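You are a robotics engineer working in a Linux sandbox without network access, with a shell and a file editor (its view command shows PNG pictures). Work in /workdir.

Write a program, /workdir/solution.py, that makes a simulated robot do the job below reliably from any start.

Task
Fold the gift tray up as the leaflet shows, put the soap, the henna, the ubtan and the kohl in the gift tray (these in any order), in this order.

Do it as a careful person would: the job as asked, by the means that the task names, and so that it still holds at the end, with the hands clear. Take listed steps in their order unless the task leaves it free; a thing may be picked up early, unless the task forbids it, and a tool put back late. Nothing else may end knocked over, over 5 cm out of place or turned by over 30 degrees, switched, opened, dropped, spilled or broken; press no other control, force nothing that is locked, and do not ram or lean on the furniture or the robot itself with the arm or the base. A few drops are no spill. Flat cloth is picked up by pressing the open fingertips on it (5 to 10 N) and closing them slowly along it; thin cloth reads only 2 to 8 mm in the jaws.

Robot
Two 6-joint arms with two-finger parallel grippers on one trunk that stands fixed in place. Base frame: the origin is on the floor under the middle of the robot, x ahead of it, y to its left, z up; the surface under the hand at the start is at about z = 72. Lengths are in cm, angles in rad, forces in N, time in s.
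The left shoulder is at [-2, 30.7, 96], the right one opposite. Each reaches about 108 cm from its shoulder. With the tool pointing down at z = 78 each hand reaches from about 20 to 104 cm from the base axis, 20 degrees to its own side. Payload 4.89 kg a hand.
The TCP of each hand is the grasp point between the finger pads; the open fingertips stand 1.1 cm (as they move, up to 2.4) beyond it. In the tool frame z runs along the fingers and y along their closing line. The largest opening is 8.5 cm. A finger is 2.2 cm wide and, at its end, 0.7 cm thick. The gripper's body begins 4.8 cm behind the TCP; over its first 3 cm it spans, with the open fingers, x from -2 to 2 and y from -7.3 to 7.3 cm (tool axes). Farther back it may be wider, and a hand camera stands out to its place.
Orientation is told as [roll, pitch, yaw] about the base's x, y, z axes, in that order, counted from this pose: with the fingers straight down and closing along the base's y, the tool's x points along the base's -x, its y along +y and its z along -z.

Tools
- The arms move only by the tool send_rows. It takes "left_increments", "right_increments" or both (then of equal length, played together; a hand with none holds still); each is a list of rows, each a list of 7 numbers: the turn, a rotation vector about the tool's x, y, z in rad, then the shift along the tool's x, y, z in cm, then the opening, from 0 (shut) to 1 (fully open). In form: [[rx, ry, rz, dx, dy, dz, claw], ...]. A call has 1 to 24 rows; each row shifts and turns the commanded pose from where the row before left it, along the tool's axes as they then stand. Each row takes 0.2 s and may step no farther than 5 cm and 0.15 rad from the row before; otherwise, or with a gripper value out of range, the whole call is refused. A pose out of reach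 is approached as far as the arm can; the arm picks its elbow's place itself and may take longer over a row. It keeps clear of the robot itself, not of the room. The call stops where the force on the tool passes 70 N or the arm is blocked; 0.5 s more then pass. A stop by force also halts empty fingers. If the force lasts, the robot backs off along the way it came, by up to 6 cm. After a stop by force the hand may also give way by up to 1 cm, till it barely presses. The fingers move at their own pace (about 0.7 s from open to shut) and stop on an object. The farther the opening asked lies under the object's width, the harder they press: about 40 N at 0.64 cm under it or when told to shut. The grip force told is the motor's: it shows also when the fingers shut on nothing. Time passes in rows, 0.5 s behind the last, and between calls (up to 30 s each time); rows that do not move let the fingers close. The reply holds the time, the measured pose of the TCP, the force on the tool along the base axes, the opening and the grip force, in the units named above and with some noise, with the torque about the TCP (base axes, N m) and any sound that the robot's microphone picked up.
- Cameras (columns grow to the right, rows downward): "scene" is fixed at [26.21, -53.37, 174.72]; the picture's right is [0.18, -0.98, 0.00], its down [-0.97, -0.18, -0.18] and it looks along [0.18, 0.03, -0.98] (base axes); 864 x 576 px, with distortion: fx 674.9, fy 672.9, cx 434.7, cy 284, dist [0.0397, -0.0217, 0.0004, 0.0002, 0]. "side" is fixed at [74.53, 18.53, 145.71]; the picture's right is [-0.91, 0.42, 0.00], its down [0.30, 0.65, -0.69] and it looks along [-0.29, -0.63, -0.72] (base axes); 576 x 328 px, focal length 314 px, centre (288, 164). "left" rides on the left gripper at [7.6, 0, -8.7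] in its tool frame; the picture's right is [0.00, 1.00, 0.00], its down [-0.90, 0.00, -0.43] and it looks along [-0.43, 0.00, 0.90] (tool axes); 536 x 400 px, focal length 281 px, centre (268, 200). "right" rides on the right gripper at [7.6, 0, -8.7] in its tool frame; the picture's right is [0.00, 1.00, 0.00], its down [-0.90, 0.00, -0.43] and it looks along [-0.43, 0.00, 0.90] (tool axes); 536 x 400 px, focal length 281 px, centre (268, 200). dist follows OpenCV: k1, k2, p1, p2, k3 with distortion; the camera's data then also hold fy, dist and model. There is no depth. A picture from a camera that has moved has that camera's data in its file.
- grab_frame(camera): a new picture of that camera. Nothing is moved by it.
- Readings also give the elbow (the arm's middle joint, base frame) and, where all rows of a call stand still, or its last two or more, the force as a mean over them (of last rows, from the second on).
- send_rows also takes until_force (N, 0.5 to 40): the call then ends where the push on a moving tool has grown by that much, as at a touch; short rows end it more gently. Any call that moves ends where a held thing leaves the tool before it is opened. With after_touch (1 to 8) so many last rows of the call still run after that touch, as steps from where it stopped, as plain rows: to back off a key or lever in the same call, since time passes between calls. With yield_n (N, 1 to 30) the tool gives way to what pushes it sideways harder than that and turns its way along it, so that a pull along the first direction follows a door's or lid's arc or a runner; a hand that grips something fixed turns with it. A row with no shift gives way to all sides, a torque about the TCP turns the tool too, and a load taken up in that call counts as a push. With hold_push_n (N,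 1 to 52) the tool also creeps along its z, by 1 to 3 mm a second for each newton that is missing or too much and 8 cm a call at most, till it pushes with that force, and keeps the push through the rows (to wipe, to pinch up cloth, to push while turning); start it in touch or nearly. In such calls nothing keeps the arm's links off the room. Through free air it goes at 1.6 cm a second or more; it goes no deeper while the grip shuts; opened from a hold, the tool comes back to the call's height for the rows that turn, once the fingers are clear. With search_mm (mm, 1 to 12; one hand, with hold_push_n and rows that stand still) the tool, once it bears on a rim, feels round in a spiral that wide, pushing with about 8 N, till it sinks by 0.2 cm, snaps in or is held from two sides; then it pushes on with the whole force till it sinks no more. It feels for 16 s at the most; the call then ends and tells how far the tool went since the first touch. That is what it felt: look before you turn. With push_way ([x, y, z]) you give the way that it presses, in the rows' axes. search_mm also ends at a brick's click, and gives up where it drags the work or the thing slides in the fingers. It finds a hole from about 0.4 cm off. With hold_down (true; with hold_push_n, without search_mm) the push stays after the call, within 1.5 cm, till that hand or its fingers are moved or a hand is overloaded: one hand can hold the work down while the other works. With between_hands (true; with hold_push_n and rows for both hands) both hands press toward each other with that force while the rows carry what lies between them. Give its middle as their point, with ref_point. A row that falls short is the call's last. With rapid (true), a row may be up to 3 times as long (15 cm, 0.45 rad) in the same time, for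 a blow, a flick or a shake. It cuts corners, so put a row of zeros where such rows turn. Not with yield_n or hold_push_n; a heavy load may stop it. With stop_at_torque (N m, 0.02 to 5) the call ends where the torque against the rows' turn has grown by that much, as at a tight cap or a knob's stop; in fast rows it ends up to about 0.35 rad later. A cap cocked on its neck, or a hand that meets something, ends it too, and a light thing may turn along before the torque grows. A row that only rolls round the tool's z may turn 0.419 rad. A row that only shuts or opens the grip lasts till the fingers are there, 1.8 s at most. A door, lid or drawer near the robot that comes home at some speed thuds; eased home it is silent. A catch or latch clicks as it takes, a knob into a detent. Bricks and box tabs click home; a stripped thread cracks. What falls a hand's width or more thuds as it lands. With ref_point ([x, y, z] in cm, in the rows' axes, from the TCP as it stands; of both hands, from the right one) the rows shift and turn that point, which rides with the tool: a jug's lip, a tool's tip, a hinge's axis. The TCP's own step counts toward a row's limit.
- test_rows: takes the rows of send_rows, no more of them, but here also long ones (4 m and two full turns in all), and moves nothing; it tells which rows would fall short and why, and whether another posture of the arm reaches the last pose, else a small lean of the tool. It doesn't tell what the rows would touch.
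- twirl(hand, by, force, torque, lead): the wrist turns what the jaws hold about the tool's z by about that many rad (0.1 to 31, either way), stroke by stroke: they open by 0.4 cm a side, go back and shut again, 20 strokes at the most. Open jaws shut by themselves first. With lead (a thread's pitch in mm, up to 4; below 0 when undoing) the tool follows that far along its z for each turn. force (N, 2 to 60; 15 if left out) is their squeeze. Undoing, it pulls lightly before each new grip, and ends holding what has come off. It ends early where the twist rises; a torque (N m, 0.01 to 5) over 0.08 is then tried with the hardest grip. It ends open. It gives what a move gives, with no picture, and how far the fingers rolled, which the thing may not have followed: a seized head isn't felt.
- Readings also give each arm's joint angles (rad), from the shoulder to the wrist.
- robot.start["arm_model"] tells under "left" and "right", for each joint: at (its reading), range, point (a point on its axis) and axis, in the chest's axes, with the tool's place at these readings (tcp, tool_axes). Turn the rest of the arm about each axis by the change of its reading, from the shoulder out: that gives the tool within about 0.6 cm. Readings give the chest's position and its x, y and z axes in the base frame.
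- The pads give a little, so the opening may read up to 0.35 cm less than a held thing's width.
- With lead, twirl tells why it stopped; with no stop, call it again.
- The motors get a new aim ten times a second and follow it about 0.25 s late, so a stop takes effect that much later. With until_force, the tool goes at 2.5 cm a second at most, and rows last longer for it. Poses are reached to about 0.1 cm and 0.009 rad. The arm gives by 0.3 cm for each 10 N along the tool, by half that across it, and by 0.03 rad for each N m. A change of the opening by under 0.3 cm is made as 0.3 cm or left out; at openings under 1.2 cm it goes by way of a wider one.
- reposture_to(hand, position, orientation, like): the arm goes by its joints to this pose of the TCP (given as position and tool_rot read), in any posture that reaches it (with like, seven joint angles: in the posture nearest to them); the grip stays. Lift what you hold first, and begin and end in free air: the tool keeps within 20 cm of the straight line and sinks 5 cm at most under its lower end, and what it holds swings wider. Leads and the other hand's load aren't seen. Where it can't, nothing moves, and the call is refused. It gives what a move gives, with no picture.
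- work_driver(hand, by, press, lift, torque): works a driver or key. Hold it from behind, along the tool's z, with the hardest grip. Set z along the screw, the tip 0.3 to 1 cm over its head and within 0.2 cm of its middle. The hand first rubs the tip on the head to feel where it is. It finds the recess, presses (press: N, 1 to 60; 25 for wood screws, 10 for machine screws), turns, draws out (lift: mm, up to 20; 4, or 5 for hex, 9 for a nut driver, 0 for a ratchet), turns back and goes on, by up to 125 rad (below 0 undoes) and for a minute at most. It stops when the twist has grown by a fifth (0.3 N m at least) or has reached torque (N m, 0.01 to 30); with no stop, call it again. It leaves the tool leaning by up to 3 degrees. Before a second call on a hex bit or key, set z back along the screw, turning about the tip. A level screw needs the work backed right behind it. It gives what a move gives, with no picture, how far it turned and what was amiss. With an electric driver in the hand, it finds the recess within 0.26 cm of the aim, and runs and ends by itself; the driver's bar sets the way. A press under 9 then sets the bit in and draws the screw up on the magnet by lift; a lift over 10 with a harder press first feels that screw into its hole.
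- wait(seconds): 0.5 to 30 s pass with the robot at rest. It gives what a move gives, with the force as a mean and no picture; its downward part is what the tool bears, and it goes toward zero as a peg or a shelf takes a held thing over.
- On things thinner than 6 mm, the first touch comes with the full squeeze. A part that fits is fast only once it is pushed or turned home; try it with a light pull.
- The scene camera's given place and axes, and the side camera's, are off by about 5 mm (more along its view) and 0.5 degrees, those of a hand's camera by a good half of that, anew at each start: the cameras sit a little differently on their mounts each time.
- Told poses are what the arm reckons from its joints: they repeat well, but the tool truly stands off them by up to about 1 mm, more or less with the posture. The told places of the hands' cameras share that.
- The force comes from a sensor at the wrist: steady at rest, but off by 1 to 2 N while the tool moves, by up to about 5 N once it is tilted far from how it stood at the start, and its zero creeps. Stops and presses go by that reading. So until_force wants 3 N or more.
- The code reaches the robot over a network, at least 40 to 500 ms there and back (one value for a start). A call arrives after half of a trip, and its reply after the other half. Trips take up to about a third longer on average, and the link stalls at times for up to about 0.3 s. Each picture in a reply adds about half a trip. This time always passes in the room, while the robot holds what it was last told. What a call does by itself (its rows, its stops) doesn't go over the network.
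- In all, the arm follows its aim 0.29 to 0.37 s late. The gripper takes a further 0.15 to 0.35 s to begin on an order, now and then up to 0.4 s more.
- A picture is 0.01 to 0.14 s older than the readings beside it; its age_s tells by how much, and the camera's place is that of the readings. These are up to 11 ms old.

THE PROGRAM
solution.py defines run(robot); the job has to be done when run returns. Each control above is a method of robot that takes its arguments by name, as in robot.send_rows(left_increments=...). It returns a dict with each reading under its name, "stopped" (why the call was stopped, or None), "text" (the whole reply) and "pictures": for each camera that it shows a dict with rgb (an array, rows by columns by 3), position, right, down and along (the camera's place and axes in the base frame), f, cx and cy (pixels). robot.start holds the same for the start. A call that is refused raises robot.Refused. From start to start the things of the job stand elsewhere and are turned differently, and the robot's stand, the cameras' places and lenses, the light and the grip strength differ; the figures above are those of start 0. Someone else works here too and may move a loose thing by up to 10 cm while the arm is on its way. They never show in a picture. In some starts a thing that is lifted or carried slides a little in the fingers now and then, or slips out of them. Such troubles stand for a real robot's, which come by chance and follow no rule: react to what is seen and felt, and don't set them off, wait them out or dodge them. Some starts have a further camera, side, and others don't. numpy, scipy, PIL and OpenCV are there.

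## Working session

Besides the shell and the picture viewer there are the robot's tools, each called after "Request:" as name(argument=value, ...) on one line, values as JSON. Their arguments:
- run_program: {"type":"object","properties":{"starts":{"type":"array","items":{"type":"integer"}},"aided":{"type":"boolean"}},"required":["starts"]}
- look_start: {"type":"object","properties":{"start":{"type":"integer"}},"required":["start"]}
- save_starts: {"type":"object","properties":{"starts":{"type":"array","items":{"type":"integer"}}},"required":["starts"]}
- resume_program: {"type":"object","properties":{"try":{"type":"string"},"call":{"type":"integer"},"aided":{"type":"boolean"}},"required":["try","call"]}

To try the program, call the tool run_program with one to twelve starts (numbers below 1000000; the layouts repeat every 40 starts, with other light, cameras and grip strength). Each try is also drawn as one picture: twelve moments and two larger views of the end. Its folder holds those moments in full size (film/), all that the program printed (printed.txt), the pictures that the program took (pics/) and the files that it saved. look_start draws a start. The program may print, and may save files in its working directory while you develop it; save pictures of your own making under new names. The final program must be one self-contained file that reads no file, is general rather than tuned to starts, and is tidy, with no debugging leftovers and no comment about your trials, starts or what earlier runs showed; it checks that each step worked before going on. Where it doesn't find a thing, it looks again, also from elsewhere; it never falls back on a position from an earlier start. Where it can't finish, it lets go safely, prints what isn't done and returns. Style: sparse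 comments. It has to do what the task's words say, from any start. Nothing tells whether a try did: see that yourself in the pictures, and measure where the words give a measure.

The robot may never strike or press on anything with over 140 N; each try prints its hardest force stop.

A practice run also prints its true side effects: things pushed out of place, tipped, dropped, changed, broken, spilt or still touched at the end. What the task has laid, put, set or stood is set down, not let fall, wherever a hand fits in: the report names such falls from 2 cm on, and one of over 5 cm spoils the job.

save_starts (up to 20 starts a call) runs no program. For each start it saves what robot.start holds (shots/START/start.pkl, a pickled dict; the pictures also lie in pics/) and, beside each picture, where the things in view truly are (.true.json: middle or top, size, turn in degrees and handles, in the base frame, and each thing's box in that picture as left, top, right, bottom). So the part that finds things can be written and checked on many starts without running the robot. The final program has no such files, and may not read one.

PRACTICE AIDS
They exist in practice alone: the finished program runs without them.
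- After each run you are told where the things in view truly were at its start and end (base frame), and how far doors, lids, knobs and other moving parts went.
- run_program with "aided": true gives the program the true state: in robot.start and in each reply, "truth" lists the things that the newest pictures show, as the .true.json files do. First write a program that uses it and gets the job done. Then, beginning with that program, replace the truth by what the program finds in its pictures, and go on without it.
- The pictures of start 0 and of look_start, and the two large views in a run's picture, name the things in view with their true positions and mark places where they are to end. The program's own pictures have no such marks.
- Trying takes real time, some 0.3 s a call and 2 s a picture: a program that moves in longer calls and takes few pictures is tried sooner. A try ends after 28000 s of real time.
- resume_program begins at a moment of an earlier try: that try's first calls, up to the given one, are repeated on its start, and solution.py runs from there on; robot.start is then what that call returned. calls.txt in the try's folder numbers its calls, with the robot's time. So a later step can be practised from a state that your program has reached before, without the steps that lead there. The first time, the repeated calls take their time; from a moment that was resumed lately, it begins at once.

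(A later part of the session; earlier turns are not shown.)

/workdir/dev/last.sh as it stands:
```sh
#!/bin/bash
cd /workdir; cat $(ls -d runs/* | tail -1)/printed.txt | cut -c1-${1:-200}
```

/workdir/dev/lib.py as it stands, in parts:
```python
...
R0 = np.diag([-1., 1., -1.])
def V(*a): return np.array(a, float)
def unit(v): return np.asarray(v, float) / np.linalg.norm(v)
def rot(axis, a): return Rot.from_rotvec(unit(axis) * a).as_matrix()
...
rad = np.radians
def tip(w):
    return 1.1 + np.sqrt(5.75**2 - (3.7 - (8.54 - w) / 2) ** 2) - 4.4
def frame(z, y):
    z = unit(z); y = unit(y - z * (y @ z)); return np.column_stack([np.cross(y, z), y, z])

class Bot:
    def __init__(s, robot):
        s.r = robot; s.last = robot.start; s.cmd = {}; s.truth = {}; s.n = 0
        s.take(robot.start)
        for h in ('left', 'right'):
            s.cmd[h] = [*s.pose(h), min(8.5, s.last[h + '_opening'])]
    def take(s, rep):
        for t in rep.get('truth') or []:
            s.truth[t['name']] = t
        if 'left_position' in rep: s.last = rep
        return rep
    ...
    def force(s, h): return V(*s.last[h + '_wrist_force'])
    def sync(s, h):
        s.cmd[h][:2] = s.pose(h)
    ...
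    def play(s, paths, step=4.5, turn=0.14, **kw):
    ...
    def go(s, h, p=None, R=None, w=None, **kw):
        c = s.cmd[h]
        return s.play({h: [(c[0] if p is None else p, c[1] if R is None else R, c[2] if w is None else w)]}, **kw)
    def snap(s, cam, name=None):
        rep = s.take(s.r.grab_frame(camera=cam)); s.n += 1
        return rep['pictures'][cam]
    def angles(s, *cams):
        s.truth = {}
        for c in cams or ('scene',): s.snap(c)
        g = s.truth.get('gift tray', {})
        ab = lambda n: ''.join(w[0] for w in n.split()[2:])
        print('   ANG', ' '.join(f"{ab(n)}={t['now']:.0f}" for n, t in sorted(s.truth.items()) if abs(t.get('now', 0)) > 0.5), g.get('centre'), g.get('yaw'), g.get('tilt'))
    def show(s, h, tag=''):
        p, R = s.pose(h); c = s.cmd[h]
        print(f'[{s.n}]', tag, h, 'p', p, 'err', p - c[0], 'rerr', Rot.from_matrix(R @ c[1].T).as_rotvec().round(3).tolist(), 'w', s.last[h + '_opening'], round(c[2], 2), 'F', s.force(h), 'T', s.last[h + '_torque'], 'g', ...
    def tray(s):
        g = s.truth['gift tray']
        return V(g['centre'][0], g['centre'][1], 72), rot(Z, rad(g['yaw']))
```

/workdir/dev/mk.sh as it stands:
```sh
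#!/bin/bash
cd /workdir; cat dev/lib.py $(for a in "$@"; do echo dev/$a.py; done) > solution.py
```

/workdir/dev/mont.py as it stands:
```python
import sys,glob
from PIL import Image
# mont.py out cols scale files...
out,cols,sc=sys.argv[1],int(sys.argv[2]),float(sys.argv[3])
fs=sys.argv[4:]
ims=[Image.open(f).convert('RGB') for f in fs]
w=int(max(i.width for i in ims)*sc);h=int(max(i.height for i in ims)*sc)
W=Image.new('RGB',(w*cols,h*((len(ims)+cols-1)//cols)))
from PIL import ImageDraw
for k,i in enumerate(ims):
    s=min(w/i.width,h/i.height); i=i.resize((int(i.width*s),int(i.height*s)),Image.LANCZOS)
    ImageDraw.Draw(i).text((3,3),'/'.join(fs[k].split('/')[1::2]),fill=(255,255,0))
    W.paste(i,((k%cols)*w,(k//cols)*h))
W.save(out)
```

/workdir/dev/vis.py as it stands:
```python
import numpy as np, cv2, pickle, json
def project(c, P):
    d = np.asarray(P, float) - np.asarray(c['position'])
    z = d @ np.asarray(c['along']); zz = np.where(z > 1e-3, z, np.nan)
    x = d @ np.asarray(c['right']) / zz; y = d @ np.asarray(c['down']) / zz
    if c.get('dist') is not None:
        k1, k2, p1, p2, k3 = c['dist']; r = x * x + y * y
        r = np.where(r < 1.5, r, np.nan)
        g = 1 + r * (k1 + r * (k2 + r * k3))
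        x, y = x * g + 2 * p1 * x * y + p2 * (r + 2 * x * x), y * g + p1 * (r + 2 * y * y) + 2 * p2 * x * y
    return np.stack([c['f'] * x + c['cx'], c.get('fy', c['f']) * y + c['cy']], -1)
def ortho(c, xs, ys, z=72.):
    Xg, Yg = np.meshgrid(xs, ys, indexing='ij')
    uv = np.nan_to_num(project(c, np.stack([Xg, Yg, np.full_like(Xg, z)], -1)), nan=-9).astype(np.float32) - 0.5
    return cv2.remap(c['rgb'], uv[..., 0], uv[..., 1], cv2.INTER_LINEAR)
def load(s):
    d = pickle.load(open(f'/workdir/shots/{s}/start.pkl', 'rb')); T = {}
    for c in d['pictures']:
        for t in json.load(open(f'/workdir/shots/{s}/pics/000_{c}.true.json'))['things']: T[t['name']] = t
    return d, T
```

```bash
cd /workdir; dev/last.sh | head -24
```

```text
[3] press right p [ 59.56 -19.31  73.45] err [0.06 0.09 0.29] rerr [-0.001, -0.003, 0.0] w 8.4 8.4 F [-0.8  0.6  6.3] T [-0.08, 0.02, 0.0] g 2.4
[4] slid right p [ 53.37 -23.41  73.43] err [0.12 0.13 0.27] rerr [0.008, -0.009, 0.004] w 8.43 8.4 F [2.2 1.3 6.3] T [0.0, -0.12, 0.0] g 3.1
   ANG  [54.7, -22.6, 72.1] -56.0 0
[ 53.25 -23.54  72.  ]
[8] press right p [ 46.41 -28.03  72.2 ] err [0.01 0.07 0.27] rerr [0.006, -0.012, 0.003] w 8.4 8.4 F [-1.2 -0.4  7.2] T [0.31, -0.3, 0.03] g 3.6
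[9] -15 right p [ 46.69 -27.84  72.76] err [-0.17 -0.05  0.17] rerr [0.007, -0.011, 0.003] w 7.2 7.0 F [-8.  -4.7  5.8] T [0.36, -0.57, 0.18] g 8.6
   ANG  [54.7, -22.6, 72.1] -56.0 0
[11] -5 right p [ 46.97 -27.69  73.44] err [-0.03  0.    0.2 ] rerr [0.012, -0.014, 0.005] w 7.17 7.0 F [-5.  -2.1  5.9] T [0.27, -0.43, 0.04] g 6.9
   ANG fw=6 [54.8, -22.6, 72.1] -56.0 0
[13] 5 right p [ 47.44 -27.41  74.23] err [0.07 0.04 0.27] rerr [0.011, -0.013, 0.002] w 6.81 6.7 F [-2.   1.2  7.4] T [0.15, -0.43, 0.08] g 4.2
   ANG fw=9 [55.3, -22.4, 72.1] -56.0 0
  stopped: stopped in row 4 (right hand): the held thing left the tool; the commanded pose is now the measured one
[15] 15 right p [ 48.11 -27.    74.82] err [0. 0. 0.] rerr [0.0, 0.0, 0.0] w 6.09 6.0 F [0.2 1.3 2.6] T [-0.13, -0.02, 0.02] g 0.3
   ANG fw=2 [55.6, -22.2, 72.1] -56.0 0
[17] 20 right p [ 48.72 -26.56  75.08] err [0.05 0.03 0.17] rerr [0.004, -0.001, 0.002] w 5.07 5.0 F [-0.5  1.6  2.8] T [-0.1, -0.08, 0.01] g 0.0
   ANG fw=2 [55.5, -22.2, 72.2] -56.0 0
[19] 20 right p [ 49.09 -26.29  74.97] err [-0.02  0.01  0.08] rerr [0.003, 0.001, 0.002] w 4.05 4.0 F [-1.   2.3  2. ] T [-0.19, 0.02, 0.1] g 0.1
   ANG fw=2 [55.5, -22.2, 72.1] -56.0 0
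[21] 20 right p [ 49.55 -26.    74.9 ] err [0.02 0.02 0.08] rerr [0.003, 0.001, 0.002] w 3.09 3.0 F [-0.7  1.4  2.2] T [-0.17, -0.02, 0.04] g 0.1
   ANG fw=2 [55.6, -22.2, 72.2] -56.0 0
[23] 10 right p [ 49.59 -26.03  74.68] err [ 0.03 -0.03  0.12] rerr [0.0, 0.003, 0.0] w 2.01 2.0 F [-0.7  0.6  3.2] T [-0.12, -0.05, 0.02] g 0.2
   ANG fw=2 [55.6, -22.2, 72.2] -56.0 0
[25] 0 right p [ 49.39 -26.14  74.73] err [-0.01 -0.04  0.38] rerr [-0.003, 0.001, 0.002] w 1.35 1.5 F [-2.2  0.   8.9] T [-0.02, 0.13, 0.06] g 0.0
   ANG fw=2 [55.6, -22.2, 72.4] -56.0 2
```

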